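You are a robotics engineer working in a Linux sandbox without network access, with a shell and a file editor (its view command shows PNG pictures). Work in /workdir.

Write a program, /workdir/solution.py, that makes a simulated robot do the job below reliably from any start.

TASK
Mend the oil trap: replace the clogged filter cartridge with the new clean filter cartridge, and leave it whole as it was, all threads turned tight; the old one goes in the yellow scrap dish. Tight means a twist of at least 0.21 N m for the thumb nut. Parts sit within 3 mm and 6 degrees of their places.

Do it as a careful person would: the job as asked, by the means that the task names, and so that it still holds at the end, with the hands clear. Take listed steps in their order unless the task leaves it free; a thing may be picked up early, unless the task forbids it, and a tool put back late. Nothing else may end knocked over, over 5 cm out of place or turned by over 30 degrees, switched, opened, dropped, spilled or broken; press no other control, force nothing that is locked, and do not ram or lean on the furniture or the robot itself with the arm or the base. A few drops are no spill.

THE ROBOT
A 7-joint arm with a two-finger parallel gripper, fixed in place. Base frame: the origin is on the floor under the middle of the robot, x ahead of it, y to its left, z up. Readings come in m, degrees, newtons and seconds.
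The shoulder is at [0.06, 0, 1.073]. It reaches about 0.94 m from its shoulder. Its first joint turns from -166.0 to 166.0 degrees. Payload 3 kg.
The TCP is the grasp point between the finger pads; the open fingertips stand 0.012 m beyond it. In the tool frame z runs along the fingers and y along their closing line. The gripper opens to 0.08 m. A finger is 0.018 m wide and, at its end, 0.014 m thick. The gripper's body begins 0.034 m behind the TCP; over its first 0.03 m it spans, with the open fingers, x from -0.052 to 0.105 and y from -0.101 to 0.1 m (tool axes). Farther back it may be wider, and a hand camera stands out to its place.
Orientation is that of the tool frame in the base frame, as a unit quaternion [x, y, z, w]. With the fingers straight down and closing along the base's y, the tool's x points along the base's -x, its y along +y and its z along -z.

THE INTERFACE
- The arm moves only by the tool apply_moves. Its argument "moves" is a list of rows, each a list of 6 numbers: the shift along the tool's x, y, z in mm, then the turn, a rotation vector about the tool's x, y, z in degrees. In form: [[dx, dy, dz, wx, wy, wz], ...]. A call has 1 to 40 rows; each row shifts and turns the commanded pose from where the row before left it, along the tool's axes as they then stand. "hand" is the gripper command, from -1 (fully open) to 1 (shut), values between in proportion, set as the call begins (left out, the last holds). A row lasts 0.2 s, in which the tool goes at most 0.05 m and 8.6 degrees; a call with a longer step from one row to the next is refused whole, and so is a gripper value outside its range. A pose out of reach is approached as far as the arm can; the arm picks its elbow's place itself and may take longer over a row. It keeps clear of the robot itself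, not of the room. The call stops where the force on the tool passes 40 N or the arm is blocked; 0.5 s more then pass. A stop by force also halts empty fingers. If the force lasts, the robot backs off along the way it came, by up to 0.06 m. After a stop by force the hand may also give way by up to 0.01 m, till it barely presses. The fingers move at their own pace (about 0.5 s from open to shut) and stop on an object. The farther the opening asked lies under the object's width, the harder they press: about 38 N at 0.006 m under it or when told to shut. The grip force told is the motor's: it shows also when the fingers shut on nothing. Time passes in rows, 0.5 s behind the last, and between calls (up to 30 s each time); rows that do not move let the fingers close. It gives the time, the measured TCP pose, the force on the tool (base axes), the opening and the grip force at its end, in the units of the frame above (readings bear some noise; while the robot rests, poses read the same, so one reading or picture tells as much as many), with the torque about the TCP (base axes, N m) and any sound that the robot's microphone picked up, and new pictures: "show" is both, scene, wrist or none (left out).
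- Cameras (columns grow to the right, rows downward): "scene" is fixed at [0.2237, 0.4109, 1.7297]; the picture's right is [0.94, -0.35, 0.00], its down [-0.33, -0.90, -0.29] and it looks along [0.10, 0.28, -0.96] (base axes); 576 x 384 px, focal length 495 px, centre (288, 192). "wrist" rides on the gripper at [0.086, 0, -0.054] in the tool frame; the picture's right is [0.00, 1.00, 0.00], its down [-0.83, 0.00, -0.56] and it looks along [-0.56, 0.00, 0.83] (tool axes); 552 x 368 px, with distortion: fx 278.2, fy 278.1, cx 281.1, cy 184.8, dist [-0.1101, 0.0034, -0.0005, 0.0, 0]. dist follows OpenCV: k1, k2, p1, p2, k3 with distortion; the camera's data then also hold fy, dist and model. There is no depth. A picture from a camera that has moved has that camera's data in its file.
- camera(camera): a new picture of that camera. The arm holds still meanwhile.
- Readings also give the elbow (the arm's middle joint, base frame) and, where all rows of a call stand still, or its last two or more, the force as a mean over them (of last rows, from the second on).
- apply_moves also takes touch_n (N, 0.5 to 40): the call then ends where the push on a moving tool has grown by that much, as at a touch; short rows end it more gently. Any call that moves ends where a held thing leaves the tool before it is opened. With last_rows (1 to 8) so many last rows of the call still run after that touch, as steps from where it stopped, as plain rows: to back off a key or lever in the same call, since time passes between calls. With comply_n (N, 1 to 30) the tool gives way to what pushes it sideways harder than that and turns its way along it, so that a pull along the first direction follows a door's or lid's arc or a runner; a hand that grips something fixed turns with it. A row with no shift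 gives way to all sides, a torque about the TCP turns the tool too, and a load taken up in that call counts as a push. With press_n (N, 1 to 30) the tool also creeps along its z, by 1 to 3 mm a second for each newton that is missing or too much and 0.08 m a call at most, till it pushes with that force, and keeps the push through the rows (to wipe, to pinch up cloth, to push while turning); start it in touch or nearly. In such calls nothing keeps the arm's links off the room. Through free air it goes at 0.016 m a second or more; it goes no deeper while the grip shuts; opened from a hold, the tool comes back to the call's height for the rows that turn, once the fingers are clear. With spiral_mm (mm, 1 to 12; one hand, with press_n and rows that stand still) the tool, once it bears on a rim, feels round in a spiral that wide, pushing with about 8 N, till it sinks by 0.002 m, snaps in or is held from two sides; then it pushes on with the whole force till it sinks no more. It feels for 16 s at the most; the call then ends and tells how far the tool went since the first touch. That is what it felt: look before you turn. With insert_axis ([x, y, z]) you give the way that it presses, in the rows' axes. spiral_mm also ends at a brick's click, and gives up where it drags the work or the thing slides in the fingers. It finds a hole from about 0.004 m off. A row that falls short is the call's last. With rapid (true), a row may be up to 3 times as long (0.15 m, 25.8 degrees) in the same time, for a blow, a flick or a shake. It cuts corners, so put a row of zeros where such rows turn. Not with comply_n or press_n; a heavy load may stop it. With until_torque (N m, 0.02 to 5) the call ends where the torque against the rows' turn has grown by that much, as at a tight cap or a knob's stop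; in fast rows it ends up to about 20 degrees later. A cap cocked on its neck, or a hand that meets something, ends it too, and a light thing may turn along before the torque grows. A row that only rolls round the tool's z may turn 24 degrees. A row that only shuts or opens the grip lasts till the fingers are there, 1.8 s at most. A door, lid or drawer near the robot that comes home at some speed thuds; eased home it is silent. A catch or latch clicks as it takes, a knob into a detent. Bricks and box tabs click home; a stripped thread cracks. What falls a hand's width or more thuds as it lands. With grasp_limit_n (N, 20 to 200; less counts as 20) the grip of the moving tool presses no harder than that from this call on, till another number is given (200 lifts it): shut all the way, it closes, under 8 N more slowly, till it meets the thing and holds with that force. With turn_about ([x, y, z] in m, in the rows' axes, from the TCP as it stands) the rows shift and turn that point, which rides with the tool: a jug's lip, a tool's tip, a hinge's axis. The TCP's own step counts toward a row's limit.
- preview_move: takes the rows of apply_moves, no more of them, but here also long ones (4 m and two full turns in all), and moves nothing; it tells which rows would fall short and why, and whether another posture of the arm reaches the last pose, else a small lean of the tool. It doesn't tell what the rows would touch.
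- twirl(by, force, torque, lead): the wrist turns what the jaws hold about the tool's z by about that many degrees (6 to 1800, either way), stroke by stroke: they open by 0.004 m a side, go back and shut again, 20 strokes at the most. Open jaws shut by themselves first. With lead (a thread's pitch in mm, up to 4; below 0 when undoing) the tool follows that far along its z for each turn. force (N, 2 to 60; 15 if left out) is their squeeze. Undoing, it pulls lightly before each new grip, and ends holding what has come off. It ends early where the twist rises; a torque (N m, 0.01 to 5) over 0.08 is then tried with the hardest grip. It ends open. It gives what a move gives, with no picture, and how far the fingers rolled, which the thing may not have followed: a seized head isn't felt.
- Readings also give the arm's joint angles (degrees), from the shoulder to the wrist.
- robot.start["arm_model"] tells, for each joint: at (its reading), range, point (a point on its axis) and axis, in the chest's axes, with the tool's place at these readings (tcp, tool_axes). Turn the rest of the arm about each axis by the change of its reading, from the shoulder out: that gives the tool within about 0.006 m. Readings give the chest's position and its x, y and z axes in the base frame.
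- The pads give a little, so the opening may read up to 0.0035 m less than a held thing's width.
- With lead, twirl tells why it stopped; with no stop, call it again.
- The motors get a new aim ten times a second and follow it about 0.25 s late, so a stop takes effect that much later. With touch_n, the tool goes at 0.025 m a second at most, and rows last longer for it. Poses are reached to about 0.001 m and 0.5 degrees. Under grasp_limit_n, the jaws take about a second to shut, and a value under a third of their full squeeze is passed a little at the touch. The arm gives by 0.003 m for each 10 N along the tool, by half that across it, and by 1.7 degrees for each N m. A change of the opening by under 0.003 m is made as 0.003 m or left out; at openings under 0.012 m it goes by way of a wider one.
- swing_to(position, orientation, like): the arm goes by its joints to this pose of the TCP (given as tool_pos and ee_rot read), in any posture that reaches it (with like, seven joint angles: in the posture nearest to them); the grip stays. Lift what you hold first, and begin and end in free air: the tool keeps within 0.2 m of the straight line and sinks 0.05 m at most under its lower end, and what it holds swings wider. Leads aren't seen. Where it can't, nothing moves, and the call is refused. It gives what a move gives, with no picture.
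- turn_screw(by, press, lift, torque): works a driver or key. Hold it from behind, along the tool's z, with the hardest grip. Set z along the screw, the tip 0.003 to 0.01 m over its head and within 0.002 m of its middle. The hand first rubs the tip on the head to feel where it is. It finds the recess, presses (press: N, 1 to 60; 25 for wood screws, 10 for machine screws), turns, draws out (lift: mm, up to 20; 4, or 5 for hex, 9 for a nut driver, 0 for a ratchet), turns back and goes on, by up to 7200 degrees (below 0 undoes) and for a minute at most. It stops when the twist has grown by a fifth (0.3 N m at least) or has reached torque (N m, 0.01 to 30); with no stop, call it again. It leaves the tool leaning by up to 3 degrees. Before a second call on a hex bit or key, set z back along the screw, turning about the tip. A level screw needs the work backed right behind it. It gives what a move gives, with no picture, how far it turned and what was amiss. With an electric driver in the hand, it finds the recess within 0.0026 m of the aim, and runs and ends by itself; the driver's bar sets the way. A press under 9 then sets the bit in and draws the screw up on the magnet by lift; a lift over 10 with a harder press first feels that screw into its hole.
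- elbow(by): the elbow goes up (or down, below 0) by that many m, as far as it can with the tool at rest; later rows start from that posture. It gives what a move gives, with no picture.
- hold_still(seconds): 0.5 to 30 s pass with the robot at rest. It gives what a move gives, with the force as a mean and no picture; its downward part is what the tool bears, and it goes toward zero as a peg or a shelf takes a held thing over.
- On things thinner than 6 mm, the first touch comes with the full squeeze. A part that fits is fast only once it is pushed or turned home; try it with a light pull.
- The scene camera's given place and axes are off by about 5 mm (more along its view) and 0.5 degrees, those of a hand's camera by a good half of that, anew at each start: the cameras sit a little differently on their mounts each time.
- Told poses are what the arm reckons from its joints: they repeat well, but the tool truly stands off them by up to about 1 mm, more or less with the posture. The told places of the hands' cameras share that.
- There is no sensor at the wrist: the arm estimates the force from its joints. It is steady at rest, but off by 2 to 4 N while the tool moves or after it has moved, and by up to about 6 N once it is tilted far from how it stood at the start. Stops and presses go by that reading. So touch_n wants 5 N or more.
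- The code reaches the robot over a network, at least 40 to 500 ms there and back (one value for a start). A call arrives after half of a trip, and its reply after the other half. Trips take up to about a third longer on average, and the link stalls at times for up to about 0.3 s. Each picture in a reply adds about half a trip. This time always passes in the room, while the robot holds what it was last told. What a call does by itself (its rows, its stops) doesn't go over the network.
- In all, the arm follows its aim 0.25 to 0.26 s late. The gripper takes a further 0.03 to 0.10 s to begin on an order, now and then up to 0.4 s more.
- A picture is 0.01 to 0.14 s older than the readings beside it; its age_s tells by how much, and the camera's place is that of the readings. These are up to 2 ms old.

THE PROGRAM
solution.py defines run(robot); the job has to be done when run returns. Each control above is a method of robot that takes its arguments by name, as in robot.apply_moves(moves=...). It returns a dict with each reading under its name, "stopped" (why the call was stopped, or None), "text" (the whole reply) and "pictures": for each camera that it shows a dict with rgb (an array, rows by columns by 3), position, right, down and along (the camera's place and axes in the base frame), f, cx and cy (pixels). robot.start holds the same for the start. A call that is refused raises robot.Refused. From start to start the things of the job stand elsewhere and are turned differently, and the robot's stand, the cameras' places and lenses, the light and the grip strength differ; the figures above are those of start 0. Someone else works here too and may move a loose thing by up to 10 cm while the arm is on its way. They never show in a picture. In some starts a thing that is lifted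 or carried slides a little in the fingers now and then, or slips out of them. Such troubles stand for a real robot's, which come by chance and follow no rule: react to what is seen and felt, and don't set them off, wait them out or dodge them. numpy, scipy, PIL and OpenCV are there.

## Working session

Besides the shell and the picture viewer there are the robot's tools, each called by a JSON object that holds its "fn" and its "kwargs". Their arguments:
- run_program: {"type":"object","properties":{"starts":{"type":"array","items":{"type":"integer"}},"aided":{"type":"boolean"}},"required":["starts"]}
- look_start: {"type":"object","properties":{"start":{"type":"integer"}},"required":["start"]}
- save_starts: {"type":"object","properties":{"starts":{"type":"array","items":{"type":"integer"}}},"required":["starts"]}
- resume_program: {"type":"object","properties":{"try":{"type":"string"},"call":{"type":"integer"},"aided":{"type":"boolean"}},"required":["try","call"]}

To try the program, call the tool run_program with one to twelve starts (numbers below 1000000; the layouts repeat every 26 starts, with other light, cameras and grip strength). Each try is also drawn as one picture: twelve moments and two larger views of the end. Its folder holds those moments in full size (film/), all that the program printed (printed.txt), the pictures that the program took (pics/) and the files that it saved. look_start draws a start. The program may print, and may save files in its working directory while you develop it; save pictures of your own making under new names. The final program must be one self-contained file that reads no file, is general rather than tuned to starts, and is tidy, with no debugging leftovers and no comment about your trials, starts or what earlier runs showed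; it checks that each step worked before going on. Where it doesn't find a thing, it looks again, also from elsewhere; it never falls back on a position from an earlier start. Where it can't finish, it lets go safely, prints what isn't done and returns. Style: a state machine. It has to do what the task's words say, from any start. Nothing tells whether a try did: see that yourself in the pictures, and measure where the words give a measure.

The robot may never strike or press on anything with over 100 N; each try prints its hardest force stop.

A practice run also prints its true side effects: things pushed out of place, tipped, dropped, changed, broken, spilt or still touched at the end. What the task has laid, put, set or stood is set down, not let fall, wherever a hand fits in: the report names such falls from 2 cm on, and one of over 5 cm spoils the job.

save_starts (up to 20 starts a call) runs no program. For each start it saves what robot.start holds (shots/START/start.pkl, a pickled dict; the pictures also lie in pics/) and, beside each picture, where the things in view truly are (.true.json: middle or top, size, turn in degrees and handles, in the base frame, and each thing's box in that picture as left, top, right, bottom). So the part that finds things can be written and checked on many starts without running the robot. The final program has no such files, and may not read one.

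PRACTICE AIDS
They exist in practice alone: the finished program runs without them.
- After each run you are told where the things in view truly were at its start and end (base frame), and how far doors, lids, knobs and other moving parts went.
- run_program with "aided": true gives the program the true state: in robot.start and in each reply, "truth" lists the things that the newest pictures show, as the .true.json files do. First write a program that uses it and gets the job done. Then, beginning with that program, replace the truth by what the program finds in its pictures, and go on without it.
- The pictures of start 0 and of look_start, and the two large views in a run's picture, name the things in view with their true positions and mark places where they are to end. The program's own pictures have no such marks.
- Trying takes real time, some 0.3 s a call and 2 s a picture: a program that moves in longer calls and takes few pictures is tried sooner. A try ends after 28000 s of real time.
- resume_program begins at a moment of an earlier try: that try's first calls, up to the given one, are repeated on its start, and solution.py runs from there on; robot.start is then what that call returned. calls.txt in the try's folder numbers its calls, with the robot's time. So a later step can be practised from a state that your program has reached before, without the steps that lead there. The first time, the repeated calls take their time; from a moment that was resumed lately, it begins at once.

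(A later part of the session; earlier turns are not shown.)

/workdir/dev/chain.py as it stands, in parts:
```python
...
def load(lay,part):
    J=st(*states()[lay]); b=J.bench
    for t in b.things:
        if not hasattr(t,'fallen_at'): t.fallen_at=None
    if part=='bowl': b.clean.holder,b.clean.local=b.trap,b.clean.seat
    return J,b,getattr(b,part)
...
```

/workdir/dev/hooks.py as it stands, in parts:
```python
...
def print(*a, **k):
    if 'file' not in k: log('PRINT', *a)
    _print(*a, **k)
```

```bash
cd /workdir
python3 - <<'E'
import pickle,glob,numpy as np
for f in sorted(glob.glob('runs/084_*/rock.pkl')):
    L=pickle.load(open(f,'rb'))
    for k in (0,1):
        R=[r for r in L if r[0]==k]; y0=R[0][4]['yaw']-R[0][5]['yaw']
        print(f[14:17],k,' '.join('%d:%.2f'%((r[4]['yaw']-r[5]['yaw']-y0+180)%360-180,r[2]) for r in R[:19]))
E
python3 dev/twirls2.py 084 084 22 | cut -c1-150; cat dev/tight4.py
```

```text
525 0 0:0.08 0:-0.46 0:0.40 1:-0.65 1:0.49 2:-0.55 1:0.57 2:-0.61 1:0.41 2:-0.51 2:0.43 3:-0.47 2:0.29 3:-0.61 2:0.47 3:-0.67 2:0.58 3:-0.71 3:0.67
525 1 0:-0.10 5:-0.44 1:0.07 5:-0.27 1:0.21 5:-0.22 2:0.27 5:-0.20 2:0.23 6:-0.30 2:0.27 6:-0.31 2:0.20 6:-0.15 2:0.41 6:-0.18 2:0.36 6:-0.19 2:0.23
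526 0 0:0.04 0:-0.13 0:0.38 0:-0.10 -1:0.28 -1:-0.21 -1:0.61 -1:-0.03 -1:0.42 -1:-0.07 -1:0.63 -1:-0.15 -1:0.40 -1:-0.09 -1:0.29 -1:-0.13 -1:0.22 -1:-0.12 -1:0.43
526 1 0:-0.17 4:-0.19 4:0.07 8:-0.18 8:0.07 13:-0.10 13:-0.10 18:-0.16 16:0.41 19:-0.13 16:0.34 20:-0.23 16:0.47 20:-0.25 17:0.38 21:-0.19 17:0.42 21:-0.22 17:0.42
527 0 0:-0.07 0:-0.35 0:0.16 0:-0.44 0:0.16 0:-0.38 1:0.19 1:-0.40 1:0.21 1:-0.53 1:0.09 1:-0.44 1:0.08 1:-0.45 1:0.04 1:-0.48 1:0.17 4:-0.53 4:0.03
527 1 0:-0.21 5:-0.28 5:-0.01 10:-0.12 10:0.00 14:-0.18 15:-0.22 20:-0.08 17:0.15 22:-0.11 17:0.03 22:0.01 17:0.03 22:-0.03 18:0.05 22:-0.15 17:0.03 22:-0.19 18:-0.13
528 0 0:0.26 0:0.29 -4:0.54 -4:-0.11 -6:0.96 -6:-0.37 -7:0.70 -6:-0.45 -7:0.79 -6:-0.14 -7:1.02 -6:-0.46 -7:0.74 -6:-0.60 -7:0.76 -6:-0.31 -7:0.87 -6:-0.43 -7:0.65
528 1 0:-0.02 4:-0.11 4:0.24 9:-0.09 9:0.25 13:-0.17 13:0.12 19:-0.03 17:0.25 21:0.05 17:0.27 21:0.07 17:0.37 21:-0.19 17:0.46 21:0.14 17:0.57 22:0.10 18:0.50
532 0 0:-0.09 0:-0.54 0:-0.04 1:-0.68 1:0.06 1:-0.47 1:0.01 1:-0.57 1:-0.02 1:-0.66 2:-0.04 2:-0.45 2:-0.04 2:-0.67 2:-0.13 2:-0.64 2:0.07 3:-0.65 3:-0.02
532 1 0:-0.14 0:0.04 -5:0.38 -5:-0.31 -8:0.37 -6:-0.51 -9:0.34 -6:-0.57 -9:0.29 -6:-0.41 -9:0.39 -6:-0.38 -9:0.26 -6:-0.37 -9:0.53 -6:-0.32 -9:0.46 -6:-0.43 -9:0.29
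533 0 0:-0.01 4:-0.33 4:0.00 7:-0.38 7:0.07 12:-0.09 12:0.04 17:-0.08 17:0.35 21:0.12 17:0.18 21:-0.29 17:0.07 21:-0.15 17:0.26 22:-0.16 17:0.32 22:-0.15 17:0.14
533 1 0:-0.10 4:-0.20 0:0.24 4:-0.09 0:0.18 4:-0.33 0:0.17 4:-0.34 0:0.06 4:-0.23 1:0.04 4:-0.27 0:0.34 4:-0.24 1:0.21 5:-0.18 1:0.35 5:-0.08 1:0.20
535 0 0:-0.14 0:-0.30 0:0.18 0:-0.48 0:0.06 0:-0.44 0:0.11 0:-0.49 0:0.16 0:-0.57 0:0.19 0:-0.50 0:0.19 1:-0.61 1:0.18 1:-0.51 1:0.11 1:-0.50 1:0.47
535 1 0:0.04 5:-0.56 5:-0.12 8:-0.38 8:0.09 13:-0.33 13:-0.12 17:-0.50 17:-0.13 22:-0.27 20:0.17 24:-0.23 20:0.33 25:-0.12 21:-0.06 25:-0.40 21:0.12 24:-0.43 21:0.18
084/524 385 G46 0.3 15 dt 9.0 n-159 t0 [0.833, 0.848] 0.84 ['fingers rolled: 180.0', 'strokes: 2']
084/524 398 G46 0.3 15 dt 12.2 n-13 t0 [0.833, 0.848] 0.84 ['fingers rolled: 2.0', 'strokes: 2', 'stopped: the twist at ']
084/524 411 G46 0.3 15 dt 18.7 n-120 t0 [0.833, 0.848] 0.841 ['fingers rolled: 139.0', 'strokes: 3', 'stopped: the twist at ']
084/524 424 G46 0.5 15 dt 11.3 n1 t-1 [0.833, 0.848] 0.84 ['fingers rolled: 180.0', 'strokes: 2']
084/524 437 G46 0.5 15 dt 10.6 n-8 t-1 [0.833, 0.848] 0.841 ['fingers rolled: 180.0', 'strokes: 2']
084/525 365 G47 0.3 15 dt 16.2 n-99 t0 [0.833, 0.848] 0.84 ['fingers rolled: 102.0', 'strokes: 3', 'stopped: the twist at ']
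084/525 378 G47 0.3 15 dt 16.3 n-58 t0 [0.833, 0.848] 0.84 ['fingers rolled: 64.0', 'strokes: 3', 'stopped: the twist at ']
084/525 391 G47 0.5 15 dt 10.9 n0 t0 [0.833, 0.848] 0.84 ['fingers rolled: 180.0', 'strokes: 2']
084/525 404 G47 0.5 15 dt 10.4 n-3 t0 [0.833, 0.848] 0.84 ['fingers rolled: 180.0', 'strokes: 2']
084/526 354 G38 0.3 15 dt 13.8 n0 t0 [0.833, 0.848] 0.84 ['fingers rolled: 43.0', 'strokes: 2', 'stopped: the twist at ']
084/526 367 G38 0.3 15 dt 12.4 n-10 t0 [0.833, 0.848] 0.841 ['fingers rolled: 21.0', 'strokes: 2', 'stopped: the twist at ']
084/526 380 G38 0.5 15 dt 10.0 n0 t0 [0.833, 0.848] 0.84 ['fingers rolled: 180.0', 'strokes: 2']
084/526 393 G38 0.5 15 dt 10.0 n-49 t-2 [0.833, 0.848] 0.841 ['fingers rolled: 180.0', 'strokes: 2']
084/527 370 G44 0.3 15 dt 12.7 n-29 t0 [0.833, 0.848] 0.84 ['fingers rolled: 21.0', 'strokes: 2', 'stopped: the twist at ']
084/527 383 G44 0.3 15 dt 21.3 n-45 t-1 [0.833, 0.848] 0.84 ['fingers rolled: 180.0', 'strokes: 4']
084/527 396 G44 0.3 15 dt 15.5 n0 t0 [0.833, 0.848] 0.84 ['fingers rolled: 53.0', 'strokes: 2', 'stopped: the twist at ']
084/527 409 G44 0.5 15 dt 10.9 n-1 t0 [0.833, 0.848] 0.84 ['fingers rolled: 180.0', 'strokes: 2']
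084/527 422 G44 0.5 15 dt 10.8 n0 t0 [0.833, 0.848] 0.84 ['fingers rolled: 180.0', 'strokes: 2']
084/528 353 G42 0.3 15 dt 15.3 n-99 t0 [0.833, 0.848] 0.84 ['fingers rolled: 102.0', 'strokes: 3', 'stopped: the twist at ']
084/528 366 G42 0.3 15 dt 12.5 n-12 t0 [0.833, 0.848] 0.84 ['fingers rolled: 11.0', 'strokes: 2', 'stopped: the twist at ']
084/528 379 G42 0.5 15 dt 19.6 n0 t-1 [0.833, 0.848] 0.84 ['fingers rolled: 180.0', 'strokes: 3']
084/528 392 G42 0.5 15 dt 10.6 n-10 t0 [0.833, 0.848] 0.84 ['fingers rolled: 180.0', 'strokes: 2']
084/529 366 G40 0.3 15 dt 13.8 n-90 t0 [0.833, 0.848] 0.84 ['fingers rolled: 64.0', 'strokes: 3', 'stopped: the twist at ']
084/529 379 G40 0.3 15 dt 12.2 n-104 t0 [0.833, 0.848] 0.84 ['fingers rolled: 180.0', 'strokes: 2']
084/529 392 G40 0.3 15 dt 14.9 n-2 t0 [0.833, 0.848] 0.84 ['fingers rolled: 43.0', 'strokes: 2', 'stopped: the twist at ']
084/529 405 G40 0.5 15 dt 10.6 n0 t-1 [0.833, 0.848] 0.84 ['fingers rolled: 180.0', 'strokes: 2']
084/529 418 G40 0.5 15 dt 10.0 n-2 t-1 [0.833, 0.848] 0.84 ['fingers rolled: 180.0', 'strokes: 2']
084/530 370 G45 0.3 15 dt 16.5 n-123 t0 [0.833, 0.848] 0.84 ['fingers rolled: 148.0', 'strokes: 3', 'stopped: the twist at ']
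084/530 383 G45 0.3 15 dt 19.3 n-47 t-1 [0.833, 0.848] 0.84 ['fingers rolled: 140.0', 'strokes: 3', 'stopped: the twist at ']
084/530 396 G45 0.5 15 dt 19.1 n-1 t0 [0.833, 0.848] 0.84 ['fingers rolled: 180.0', 'strokes: 3']
084/530 409 G45 0.5 15 dt 10.2 n-1 t-1 [0.833, 0.848] 0.84 ['fingers rolled: 180.0', 'strokes: 2']
084/532 348 G44 0.3 15 dt 8.9 n-165 t0 [0.833, 0.848] 0.84 ['fingers rolled: 180.0', 'strokes: 2']
084/532 361 G44 0.3 15 dt 12.5 n-23 t0 [0.833, 0.848] 0.84 ['fingers rolled: 12.0', 'strokes: 2', 'stopped: the twist at ']
084/532 374 G44 0.3 15 dt 12.4 n-88 t0 [0.833, 0.848] 0.84 ['fingers rolled: 180.0', 'strokes: 2']
084/532 387 G44 0.3 15 dt 12.0 n0 t0 [0.833, 0.848] 0.84 ['fingers rolled: 1.0', 'strokes: 2', 'stopped: the twist at ']
084/532 400 G44 0.5 15 dt 10.1 n0 t-1 [0.833, 0.848] 0.84 ['fingers rolled: 180.0', 'strokes: 2']
084/532 413 G44 0.5 15 dt 18.6 n-2 t-1 [0.833, 0.848] 0.84 ['fingers rolled: 180.0', 'strokes: 3']
084/533 369 G40 0.3 15 dt 14.7 n-41 t-1 [0.833, 0.848] 0.84 ['fingers rolled: 52.0', 'strokes: 2', 'stopped: the twist at ']
084/533 382 G40 0.3 15 dt 12.3 n-14 t0 [0.833, 0.848] 0.84 ['fingers rolled: 21.0', 'strokes: 2', 'stopped: the twist at ']
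084/533 395 G40 0.5 15 dt 9.5 n-2 t0 [0.833, 0.848] 0.84 ['fingers rolled: 180.0', 'strokes: 2']
084/533 408 G40 0.5 15 dt 11.3 n-8 t-1 [0.833, 0.848] 0.84 ['fingers rolled: 180.0', 'strokes: 2']
084/534 384 G39 0.3 15 dt 16.2 n175 t1 [0.833, 0.848] 0.84 ['fingers rolled: 141.0', 'strokes: 3', 'stopped: the twist at ']
084/534 397 G39 0.3 15 dt 14.8 n-19 t-1 [0.833, 0.848] 0.84 ['fingers rolled: 42.0', 'strokes: 2', 'stopped: the twist at ']
084/534 410 G39 0.5 15 dt 10.1 n-2 t0 [0.833, 0.848] 0.84 ['fingers rolled: 180.0', 'strokes: 2']
084/534 423 G39 0.5 15 dt 10.0 n-2 t-1 [0.833, 0.848] 0.84 ['fingers rolled: 180.0', 'strokes: 2']
084/535 352 G36 0.3 15 dt 17.1 n-144 t1 [0.833, 0.848] 0.84 ['fingers rolled: 148.0', 'strokes: 3', 'stopped: the twist at ']
084/535 365 G36 0.3 15 dt 18.8 n-88 t-1 [0.833, 0.848] 0.84 ['fingers rolled: 115.0', 'strokes: 3', 'stopped: the twist at ']
084/535 378 G36 0.5 15 dt 10.7 n-1 t0 [0.833, 0.848] 0.84 ['fingers rolled: 180.0', 'strokes: 2']
084/535 391 G36 0.5 15 dt 18.4 n-14 t-3 [0.833, 0.848] 0.84 ['fingers rolled: 180.0', 'strokes: 3']

Job.ready_cartridge = lambda self: State.BRING_TRAP_NEAR
def _check(self):
    arm = self.arm
    def yaw(nut):
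        ts = [t for t in Dev.truth if t['name'] == 'thumb nut']
        base = [t['yaw'] for t in Dev.truth if t['name'] == 'oil trap base'][0]
        return int(wrap(base - min(ts, key=lambda t: length(nut.middle - t['centre']))['yaw'])), base
    for nut in self.bench.nuts:
        out = []
        for torque in (0.1, 0.15, 0.21, 0.25, 0.3, 0.34, 0.38, 0.42):
            self.threads.reach_round(nut, STROKE_ROLLS[0]); self.threads.gauge(nut, STROKE_ROLLS)
            b = yaw(nut)[1]
            r = self.robot.twirl(by=90, lead=1.25, torque=torque, force=15); arm.note(r)
            out.append('%d%s%s%s' % (yaw(nut)[0], '' if 'rose to the torque' in r['text'] else 's', '' if abs(yaw(nut)[1] - b) < 2 else '(base%d)' % (yaw(nut)[1] - b), 'CRACK' * ('crack' in r['text'])))
            self.handling.withdraw(); self.threads.swing(nut, np.clip(arm.roll, *STROKE_ROLLS))
        print(nut.name[:6], *out, end=' | ')
    return State.DONE
Job.undo_nuts = _check
```

```bash
cd /workdir && W=200 dev/lg 084_start531 0 44 all | tail -60
```

```text
[11 29] calibrate True [0.93, -2.68, -3.68, -0.25, 0.11, 0.04] err [-0.4 0.1 -0.5] dyaw 0.0
[11 29] ===== READY_CARTRIDGE
[12 36] !! TRUE scrap dish at rest [-4.2 0.3 0. 0. ] None None 0.0
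[12 36] . apply 24 [102.4 -63.8 9.9 -0.2 0. 187.9] {} -> [652.1 531.1 890.6] F [-0.4, -0.6, -1.1] w 0.0801
[13 36] spot clean cartridge 1.13 [1.13] err [-0.2 -0.1 -0. ]
[14 38] . apply 1 [0. 0. 0. 0. 0. 0.] {'hand': -0.3, gl: 200} -> [652.1 531.2 890.7] F [-0.5, -0.6, -1.2] w 0.0522
[15 40] . apply 5 [-70.5 -2.4 22.4 -1.3 -30.1 -4.9] {} -> [707.6 581.3 883.4] F [-0.9, -0.6, -1.0] w 0.0522
[16 40] spot clean cartridge 1.10 [1.1] err [-0.9 -0.1 -0. ]
[17 42] . apply 1 [ 0.5 0.3 -0.3 0.1 -0.1 0.1] {} -> [707.4 580.9 882.7] F [-2.1, -1.0, -1.0] w 0.0522
[18 47] . apply 24 [57. 0.1 98.6 0. -0. 0. ] {'touch_n': 11} -> [708. 581. 768.5] F [-1.2, -1.4, -1.3] w 0.0522
[20 49] . apply 1 [0. 0. 0. 0. 0. 0.] {'hand': 1.0, gl: 25} -> [708.1 581. 768.6] F [-1.4, -1.5, -1.1] w 0.0381
[20 49] clasp clean cartridge w 0.0381 err [0.2 0. 0. ] tool-err [-0.1 -0.1 0.1] local [20.4 0. 35.1]
[21 53] !! TRUE clean cartridge in hand [ 54. 37.3 137.4 90. ] [0.696, 0.623, 0.747] 90 -168.0
[21 53] . apply 14 [ 35.2 87.8 -182.4 -30.7 -0.2 -52.7] {} -> [707.6 580.9 908.5] F [-1.5, -1.9, -0.3] w 0.0143 ['stopped in row 5: the held thing left the tool; the commanded pose is now the measured
[21 53] PRINT Trying to stand the clean cartridge within reach: the arm did not get where it was sent (stopped in row 5: the held thing left the tool; the commanded pose is now the measured one).
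[21 53] ===== RECOVER
[22 54] !! TRUE clean cartridge at rest [-11.7 42.1 -6. 90. ] [0.696, 0.623, 0.747] 90 -168.0
[22 54] . apply 1 [0. 0. 0. 0. 0. 0.] {'hand': -0.3, gl: 200} -> [707.6 581. 908.6] F [-2.0, -1.8, -0.9] w 0.0525
[23 55] . apply 1 [0. 0. 0. 0. 0. 0.] {} -> [707.6 581. 908.6] F [-2.0, -1.9, -0.8] w 0.0525
[24 57] . apply 5 [ 53. 4.7 -123. 1.3 30.3 4.8] {} -> [ 640. 520.3 1010. ] F [-0.8, -0.5, -0.6] w 0.0525
[26 61] . apply 14 [ 52.1 -34. 0. -0.2 -0. -110. ] {} -> [ 683.7 461.9 1009.1] F [0.5, -0.9, -1.4] w 0.0525
[28 68] . apply 24 [-31.5 86.4 -0.4 0.2 -0.2 190. ] {} -> [ 583.7 577.4 1010.9] F [-0.6, -0.4, -3.0] w 0.0525
[29 68] spot_tumbled clean cartridge 0.96 [1.05, 0.8, 0.97, 0.83] err [-0.4 -0.1 -0.5] tilt 90.0/90 round [0.7077, 0.5809, 0.753] 0.16
[30 82] . apply 11 [-39.9 -19.8 120.4 0.1 0. -82.6] {} -> [627.2 555.8 890.3] F [-1.3, -1.3, -0.6] w 0.0525
[32 87] . apply 14 [ 19. -10.1 0.1 -0.1 0.1 -109.8] {} -> [641.1 534.9 890. ] F [0.5, 0.0, 0.0] w 0.0525
[34 93] . apply 24 [-10.8 28.8 -0. -0.2 -0.1 190. ] {} -> [606.3 572.4 890.2] F [-0.5, 0.5, -0.5] w 0.0525
[35 93] spot_tumbled clean cartridge 1.05 [0.94, 1.14, 0.99] err [-0.8 0.1 -0.5] tilt 90.0/90 round [0.6956, 0.6229, 0.7465] 0.05
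[35 93] seek clean cartridge err [-0.8 0.1 -0.5] tilt 90.0/90
[36 104] . apply 2 [0. 0. 0. 0. 0. 0.] {'touch_n': 22} -> [606.4 572.3 890.3] F [-0.5, 0.6, -0.5] w 0.0525
[36 104] ===== READY_CARTRIDGE
[36 104] PRINT Trying to stand the clean cartridge within reach: the hand cannot get at the clean cartridge.
[36 104] ===== RECOVER
[37 105] . apply 2 [0. 0. 0. 0. 0. 0.] {'touch_n': 22} -> [606.4 572.3 890.3] F [-0.5, 0.5, -0.5] w 0.0525
[37 105] ===== READY_CARTRIDGE
[37 105] PRINT Trying to stand the clean cartridge within reach: the hand cannot get at the clean cartridge.
[37 105] ===== RECOVER
[38 106] . apply 2 [0. 0. 0. 0. 0. 0.] {'touch_n': 22} -> [606.4 572.3 890.3] F [-0.5, 0.6, -0.5] w 0.0525
[38 106] ===== READY_CARTRIDGE
[38 106] PRINT Trying to stand the clean cartridge within reach: the hand cannot get at the clean cartridge.
[38 106] ===== RECOVER
[39 108] . apply 2 [0. 0. 0. 0. 0. 0.] {'touch_n': 22} -> [606.4 572.3 890.3] F [-0.5, 0.5, -0.5] w 0.0525
[39 108] ===== READY_CARTRIDGE
[39 108] PRINT Trying to stand the clean cartridge within reach: the hand cannot get at the clean cartridge.
[39 108] ===== RECOVER
[40 109] . apply 2 [0. 0. 0. 0. 0. 0.] {'touch_n': 22} -> [606.4 572.3 890.3] F [-0.5, 0.5, -0.5] w 0.0525
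[40 109] ===== READY_CARTRIDGE
[40 109] PRINT Trying to stand the clean cartridge within reach: the hand cannot get at the clean cartridge.
[40 109] ===== RECOVER
[41 110] . apply 2 [0. 0. 0. 0. 0. 0.] {'touch_n': 22} -> [606.4 572.3 890.3] F [-0.5, 0.5, -0.6] w 0.0525
[41 110] ===== READY_CARTRIDGE
[41 110] PRINT Trying to stand the clean cartridge within reach: the hand cannot get at the clean cartridge.
[41 110] ===== RECOVER
[42 112] . apply 2 [0. 0. 0. 0. 0. 0.] {'touch_n': 22} -> [606.4 572.3 890.3] F [-0.5, 0.6, -0.6] w 0.0525
[42 112] ===== READY_CARTRIDGE
[42 112] PRINT Trying to stand the clean cartridge within reach: the hand cannot get at the clean cartridge.
[42 112] ===== GIVE_UP
[43 113] . apply 1 [0. 0. 0. 0. 0. 0.] {'hand': -0.31, gl: 200} -> [606.4 572.3 890.3] F [-0.6, 0.5, -0.5] w 0.0525
[44 118] . apply 25 [ 0.2 -0.3 -119.8 0. 0. 0. ] {'touch_n': 22} -> [ 607.1 572. 1009.8] F [0.5, -0.8, -0.9] w 0.0525
[44 118] PRINT Not done: stand the clean cartridge within reach; bring the trap within reach; take off the nuts; take off the clamp bar; take off the bowl; put the clogged cartridge in the scrap dish;
[44 118] PRINT calls 44 sim 118s real 173s cpu 36s
```

View /workdir/runs/084_start531/film.png

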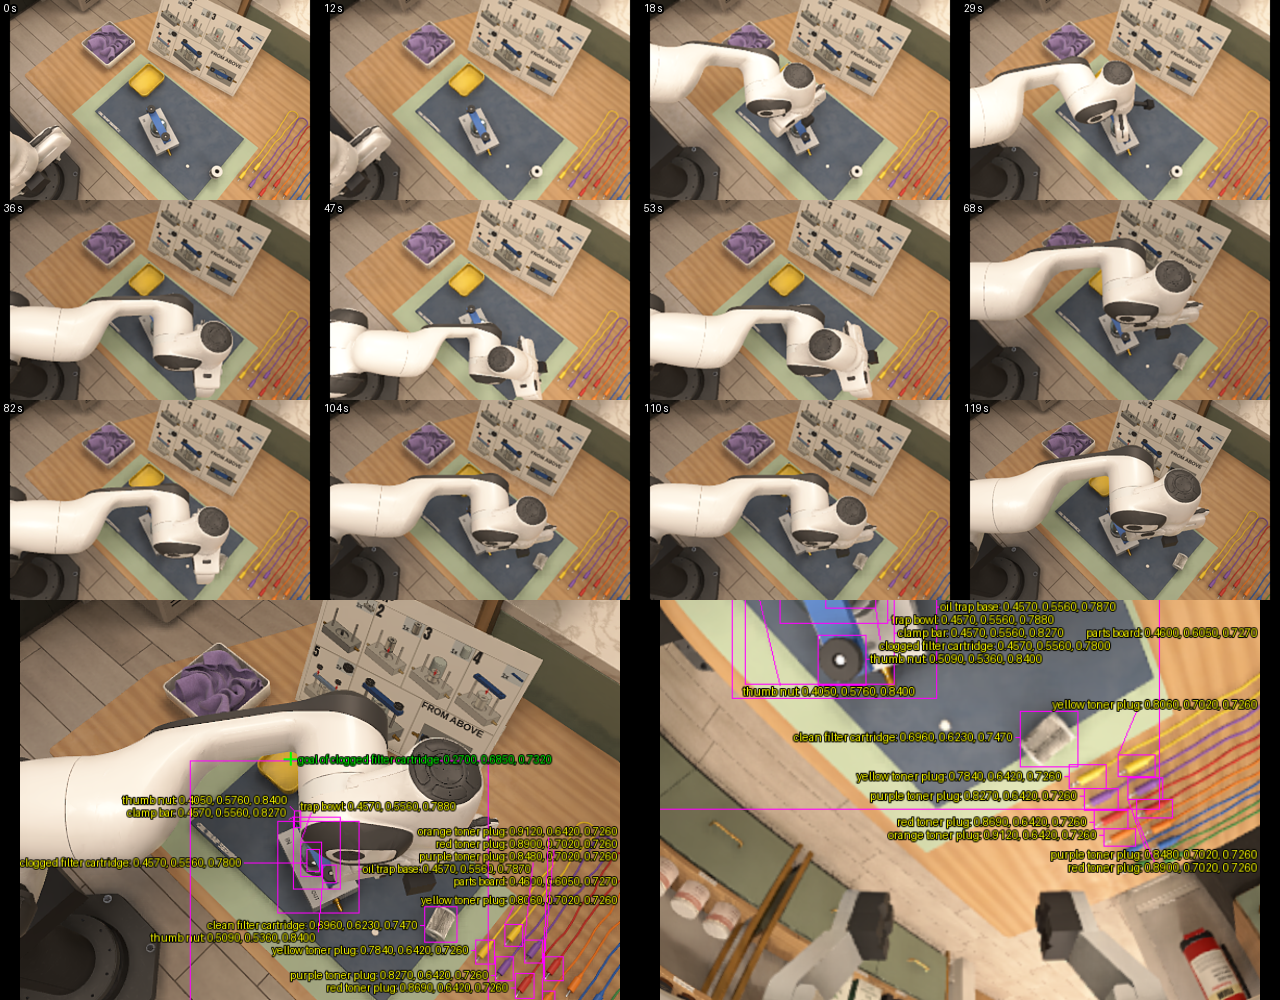

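```bash
cd /workdir && cat src/h_hand.py
```

```text
# -------------------------------------------------------------- the handling

CLEAR_HEIGHT = BOARD_TOP + 0.14  # what travels above this passes over everything on the board
CLOSE_HEIGHT, LOOKOUT_HEIGHT = BOARD_TOP + 0.15, BOARD_TOP + 0.27  # of the fingertips, for a close or a wide look
LOOKOUT_ROLLS = (0, 110, -80)
GUARD_FORCE, TOUCH_FORCE, RUBBING_FORCE, DRAGGING_FORCE = 11, 7, 10, 7
SPIRAL_RADIUS = 0.004
WIDTH_TOLERANCE, REST_TOLERANCE, HOME_TOLERANCE = 0.005, 0.005, 0.0025


class Handling:
    """Picks things up, sets them down and seats them; it looks before each of these and checks after it."""

    def __init__(self, robot):
        self.arm, self.bench = Arm(robot), Bench()
        self.eyes = Eyes(robot, self.arm, self.bench)
        self.missing = None  # the thing that the last search has not found

    @property
    def held(self):
        return next((thing for thing in self.bench.things if thing.holder is self.arm), None)

    def grasps(self, thing):
        return abs(self.arm.width - thing.width_for(self.arm.pose)) < WIDTH_TOLERANCE

    def release(self, thing):
        self.arm.fingers(thing.opening_for(self.arm.pose))

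    def check_hold(self):
        if self.held and not self.grasps(self.held):
            raise Trouble(f"the {self.held.name} has slipped out of the fingers")

    def hover(self, tool, height=CLEAR_HEIGHT):
        """The pose, raised where needed so that the hand and what it holds are above a height."""
        lowest = underside(hand_shape(FULL_OPENING), tool)
        if self.held:
            lowest = min(lowest, underside(self.held.shape, tool @ self.held.local))
        return raised(tool, max(0.0, height - lowest))

    def travel(self, goal):
        """Goes straight up until all is clear, and then to a pose that is just as clear."""
        clear = self.hover(self.arm.aim)
        self.arm.go(*[clear] * (not close_by(clear, self.arm.aim)), goal)
        self.check_hold()

    def withdraw(self, height=CLEAR_HEIGHT):
        """Goes straight up with care, from wherever the hand has come to be."""
        self.arm.aim = self.arm.pose
        self.arm.feel(self.hover(self.arm.aim, height), 2 * GUARD_FORCE)

    def straighten(self, aside=0):
        """Brings the arm into its plain posture, well above the things, pointing at the board or aside of it."""
        self.withdraw(LOOKOUT_HEIGHT)
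        if close_by(self.hover(self.arm.pose, LOOKOUT_HEIGHT), self.arm.pose, 0.03):
            toward = self.arm if self.bench.board.pose is None else self.bench.board
            self.arm.straighten(azimuth(toward.pose[:3, 3]) + aside)

    def descend(self, goal):
        """Moves over a pose, and comes down to it with care; the last stretch runs along the fingers' pads."""
        path = [goal]
        if abs(goal[2, 1]) > 0.1:
            path.insert(0, frame(0.025 * (UP - goal[2, 1] * goal[:3, 1])) @ goal)
        self.arm.go(raised(path[0], self.arm.aim[2, 3] - path[0][2, 3]))
        touched = any(self.arm.feel(pose, GUARD_FORCE) for pose in path)
        self.check_hold()
        if touched and self.arm.cramped and lean(goal) < 170:
            self.bench.barred.append(goal)
        if touched:
            raise Trouble("something is in the way of the hand")

    def lookout(self, point, roll, height=LOOKOUT_HEIGHT):
        """A high pose of the tool from which the hand's camera sees all round a point."""
        axes = tool_axes(azimuth(point) + roll)
        return drawn_in(self.hover(frame(point + (height - BOARD_TOP - 0.09) / 2 * axes[:, 0], axes), height))

    def look_down(self, thing, point, roll):
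        self.travel(self.lookout(point, roll))
        return self.eyes.spot(self.eyes.view(), thing, point, 0.15)

    def look_round(self, thing, point, reach, height):
        looks = []
        for roll in LOOKOUT_ROLLS:
            self.travel(self.lookout(point, roll, height))
            view = self.eyes.view()
            looks.append((view, self.eyes.blockers(view, thing)))
        return self.eyes.spot_tumbled(looks, thing, point, reach)

    def look_closely(self, thing):
        """Whether a tumbled thing plainly shows near where it is thought to be; if not, that is left as it was."""
        last = thing.pose
        if self.look_round(thing, thing.middle, 0.05, CLOSE_HEIGHT) < PLAIN_TO_SEE:
            thing.put(last)
        return thing.pose is not last

    def sight(self, thing, point, roll):
        """Whether a thing shows round a point. A doubtful sighting counts once another look bears it out."""
        if thing.tumbled:
            return self.look_round(thing, point, 0.16, LOOKOUT_HEIGHT) and self.look_closely(thing)
        support = self.look_down(thing, point, roll)
        if not support or support >= SURE and not thing.shape.glass:
            return bool(support)
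        seen = thing.middle
        return self.look_down(thing, seen, 0 if roll else LOOKOUT_ROLLS[1]) and length(thing.middle - seen) < 0.01

    def seek(self, thing):
        """Looks for a thing from above, first where it was and then all over the board and round it."""
        last, self.missing = thing.pose, None
        views = [] if last is None else [(thing.middle, roll) for roll in LOOKOUT_ROLLS[:1 if thing.tumbled else 3]]
        tiles = carry(self.bench.board.pose, [(x, y, 0) for x in (0, 0.25, -0.25) for y in (-0.11, 0.08)])
        for point, roll in views + [(point, 0) for point in tiles]:
            if self.sight(thing, point, roll):
                return
            thing.put(last)
        self.missing = thing
        raise Trouble(f"the {thing.name} is not to be found")

    def look_again(self, thing):
        """Sees where a thing is that the hand has just moved."""
        if not (self.look_closely(thing) if thing.tumbled else self.eyes.spot(self.eyes.view(), thing)):
            self.seek(thing)

    def reach_round(self, thing, grips):
        """Brings the open fingers round a thing, with the first of the grips; follows it if it has been moved."""
        sighted = thing.holder or thing
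        for attempt in range(4):
            grip, pose = next(iter(grips()), None), thing.pose
            if grip is None:
                raise Trouble(f"the hand cannot get at the {thing.name}")
            self.arm.fingers(thing.opening_for(grip))
            self.travel(drawn_in(self.hover(grip)))
            if not self.eyes.spot(self.eyes.view(), sighted):
                self.seek(sighted)
            elif close_by(thing.follow(grip, pose), grip):
                grip, pose = thing.follow(grip, pose), thing.pose
                self.descend(grip)
                if thing.holder is None and thing is not self.bench.trap and not thing.shape.glass:
                    support, seen = self.eyes.match(self.eyes.view(), thing)
                    if support >= SURE:
                        thing.put(seen)
                    elif support < FOUND and attempt == 0:
                        continue
                if close_by(thing.follow(grip, pose), grip, 0.005):
                    return
        raise Trouble(f"the {thing.name} does not stay where it is seen")

    def clasp(self, thing):
        """Shuts the fingers on a thing, which that brings between their middles."""
        self.arm.fingers(0, thing.squeeze)
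        if not self.grasps(thing):
            self.release(thing)
            raise Trouble(f"the fingers have missed the {thing.name}")
        thing.put(thing.pose, self.arm)
        thing.local[1, 3] -= carry(thing.local, thing.shape.middle)[1]
        if not thing.awry:
            thing.fallen_at = None

    def pick(self, thing, grips=None):
        """Takes a thing up, unless it is in the hand already; a part is drawn off the trap with care."""
        if self.held is thing:
            return
        mounted = thing.holder is self.bench.trap
        self.reach_round(thing, grips or (lambda: self.bench.grips(thing)))
        self.clasp(thing)
        if mounted and self.arm.feel(raised(self.arm.aim, 0.03), GUARD_FORCE + 2):
            raise Trouble(f"the {thing.name} does not come off")

    def line_up(self, thing, goals, target=None):
        """Carries a held thing over the first of the goals that it can be brought to, and sees it and the target
        in one picture. Gives the goal and the tool's pose for it."""
        for _ in range(4):
            ways = ((goal, tool) for goal in goals()
                    for tool in self.bench.holds(thing, thing.local, goal, roll_of(self.arm.pose))[:1])
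            goal, tool = next(ways, (None, None))
            if goal is None:
                raise Trouble(f"the {thing.name} cannot be brought to its place as it is held")
            self.travel(drawn_in(self.hover(tool)))
            goal = self.aim_anew(thing, goal, target)
            if goal is None:
                self.seek(target)
            elif close_by(self.bench.hold_like(thing, goal, tool), tool):
                return goal, self.bench.hold_like(thing, goal, tool)
        raise Trouble(f"the {thing.name} cannot be lined up with its place")

    def aim_anew(self, thing, goal, target):
        """Sees how a thing is held, and gives the goal as the target now stands; None if that does not show."""
        view = self.eyes.view()
        self.eyes.see_held(view, thing)
        if target is None:
            return goal
        local = inverse(target.pose) @ goal
        return target.pose @ local if self.eyes.spot(view, target) else None

    def lower(self, thing, goal, tool):
        """Lowers a held thing until it touches, or clearly below the goal; gives how far above the goal it is."""
        self.arm.go(raised(tool, self.arm.aim[2, 3] - tool[2, 3]))
        self.arm.feel(raised(tool, -0.009), TOUCH_FORCE, slow=0.017)
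        self.check_hold()
        return (thing.pose - goal)[2, 3]

    def let_go(self, thing, pose, holder=None):
        """Opens the fingers, rises, and sees that the thing has stayed behind."""
        in_hand, thing.outlined = thing.local, False
        self.release(thing)
        thing.put(pose, holder)
        self.travel(self.hover(self.arm.aim))
        if thing.tumbled:
            return self.look_again(thing)
        view = self.eyes.view()
        if holder is None and self.eyes.spot(view, thing) \
                or holder and self.eyes.spot(view, holder) and self.eyes.see_seated(view, thing):
            return
        self.arm.fingers(0, thing.squeeze)
        if self.grasps(thing):
            thing.holder, thing.local = self.arm, in_hand
            raise Trouble(f"the {thing.name} has stuck to a finger")
        self.release(thing)
        self.seek(holder or thing)
        if holder and not self.eyes.see_seated(self.eyes.view(), thing):
            self.trace(thing)
            raise Trouble(f"the {thing.name} has not stayed in its place")

    def set_down(self, thing, goals, target=None):
        """Sets a held thing down at a goal; glass may touch early, having slid in the fingers unseen."""
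        goal, tool = self.line_up(thing, goals, target)
        if not -REST_TOLERANCE < self.lower(thing, goal, tool) < REST_TOLERANCE + 0.015 * thing.shape.glass:
            self.bench.blocked.append((thing.shape, goal))
            raise Trouble(f"the {thing.name} does not come to rest at its place")
        self.let_go(thing, goal)

    def park(self, thing):
        self.set_down(thing, lambda: self.bench.parking(thing))

    def carry_trap(self, place):
        """Carries the whole trap by its bar straight to a place, just above the board."""
        arm, trap = self.arm, self.bench.trap
        self.pick(trap, lambda: (grip for grip in self.bench.grips(trap)
                                 if in_reach(place @ inverse(trap.pose) @ grip)))
        tool = place @ inverse(trap.pose) @ arm.pose
        arm.send(arm.rows_through([raised(arm.aim, 0.013), raised(tool, 0.013)], 0.008))
        self.check_hold()
        arm.send(rows_between(arm.aim, raised(arm.aim, -0.013), 0.002))
        self.let_go(trap, upright(*trap.pose[:2, 3], place[2, 3], bearing(trap.pose[:3, 0])))

    def drag(self, thing):
        """Draws a thing that the fingers cannot get round into the open, pressing on it with one of their tips."""
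        arm, start, way = self.arm, thing.pose, self.bench.way_out(thing)
        if way is None:
            raise Trouble(f"the hand cannot get at the {thing.name}")
        touch, place = way
        arm.fingers(FULL_OPENING)
        self.travel(drawn_in(self.hover(touch)))
        if self.eyes.spot(self.eyes.view(), thing) and close_by(thing.pose, start, 0.004, np.inf):
            touch = frame((thing.pose - start)[:3, 3]) @ touch
            self.descend(raised(touch, 0.008))
            if arm.feel(raised(touch, -0.005), TOUCH_FORCE, slow=0.013):
                arm.send(rows_between(arm.aim, frame((place - start)[:3, 3]) @ arm.aim, 0.004),
                         press_n=DRAGGING_FORCE, insert_axis=(-touch[2, :3]).tolist())
                thing.put(place)
            self.withdraw()
        self.look_again(thing)

    def tip_over(self, thing):
        """Lays the bar flat that stands on its edge, with a finger against its top."""
        arm, start = self.arm, thing.pose
        first, last, place = self.bench.push_over(thing)
        arm.fingers(PUSH_OPENING)
        self.travel(drawn_in(self.hover(first)))
        if self.eyes.spot(self.eyes.view(), thing) and close_by(thing.pose, start, 0.004, 5):
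            self.descend(first)
            arm.feel(last, TOUCH_FORCE, slow=PUSH_STROKE)
            thing.put(place)
            thing.fallen_at = start
            self.withdraw()
        self.look_again(thing)

    def shift(self, thing):
        """Moves a thing to a better place; a lying one is set right there if the grip allows it."""
        bench = self.bench
        if bench.push_over(thing):
            return self.tip_over(thing)
        if thing.holder is None and next(bench.grips(thing), None) is None:
            return self.drag(thing)
        self.pick(thing, lambda: bench.righting_grips(thing) or bench.grips(thing))
        self.park(thing)

    def fetch(self, thing, goals):
        """Takes a thing with a grip that can bring it to one of the goals, if need be by way of free places."""
        def serves(held):
            balanced = thing.shape.round or abs(inverse(held)[0, 3]) < 0.02
            return balanced and any(self.bench.holds(thing, held, goal) for goal in goals())

        def grips():
            return (grip for grip in self.bench.grips(thing) if not thing.awry and serves(inverse(grip) @ thing.pose))

        for _ in range(5):
            if not thing.fallen and serves(thing.local) if self.held is thing else next(grips(), None) is not None:
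                break
            self.shift(thing)
        self.pick(thing, grips)

    def trace(self, thing):
        """Finds a thing that has slipped out of the fingers: back on the trap, or lying about."""
        trap, last = self.bench.trap, thing.pose
        thing.put(upright(*thing.middle[:2], BOARD_TOP, bearing(last[:3, 0])))
        thing.fallen_at = None if thing is trap else thing.pose
        self.release(thing)
        self.travel(self.hover(self.arm.aim))
        if thing.seat is not None and length((trap.pose @ thing.seat - last)[:2, 3]) < 0.03:
            view = self.eyes.view()
            if self.eyes.spot(view, trap) and self.eyes.see_fallen_in(view, thing):
                return
        self.seek(thing)

    def put_down_here(self, thing):
        """Lowers what the hand holds until something bears it, and lets go of it there."""
        depth = underside(thing.shape, thing.pose) - BOARD_TOP + 0.02
        if not self.arm.feel(raised(self.arm.aim, -depth), TOUCH_FORCE, slow=0.03):
            raise Trouble(f"nothing bears the {thing.name}")
        thing.put(thing.pose)
        self.release(thing)

    def rub_home(self, part, goal):
        """Presses a part that has met a rim, and rubs it round in a widening spiral; tells whether it sank home."""
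        start, angles = self.arm.aim, np.arange(0, 1441, 36)
        home = min(goal[2, 3] + HOME_TOLERANCE, part.pose[2, 3] - 0.002)
        path = [frame(SPIRAL_RADIUS * angle / angles[-1] * turn("z", angle)[:, 0]) @ start for angle in angles]
        rows = [row_between(*pair) for pair in zip(path, path[1:])]
        for first in range(0, len(rows), 4):
            self.arm.send(rows[first:first + 4], press_n=RUBBING_FORCE, insert_axis=(-start[2, :3]).tolist())
            self.check_hold()
            if part.pose[2, 3] < home:
                self.arm.send([STILL] * 2, press_n=RUBBING_FORCE / 2, insert_axis=(-start[2, :3]).tolist())
                return True
        return False

    def seat(self, part, entry, rest=0.0, push=0):
        """Puts a part on the trap. Above its seat, it first meets the trap at entry and comes to lie at rest."""
        trap = self.bench.trap

        def goals():
            return [raised(trap.pose @ part.seat, rest)]

        if part.holder is trap and not part.fallen:
            return
        self.fetch(part, goals)
        goal, tool = self.line_up(part, goals, trap)
        self.descend(raised(tool, entry - rest + 0.01))
        goal = self.aim_anew(part, goal, trap)
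        if goal is None or not close_by(self.bench.hold_like(part, goal, tool), tool):
            raise Trouble(f"the {part.name} is no longer over its seat")
        height = self.lower(part, goal, self.bench.hold_like(part, goal, tool))
        if height < -REST_TOLERANCE or height > HOME_TOLERANCE and not self.rub_home(part, goal):
            self.withdraw()
            part.fallen_at = part.pose
            self.park(part)
            raise Trouble(f"the {part.name} has not gone home, and is to be gripped afresh")
        if push:
            self.arm.feel(raised(self.arm.aim, -0.012), push - TOUCH_FORCE, slow=0.012)
        self.let_go(part, goal, trap)
```

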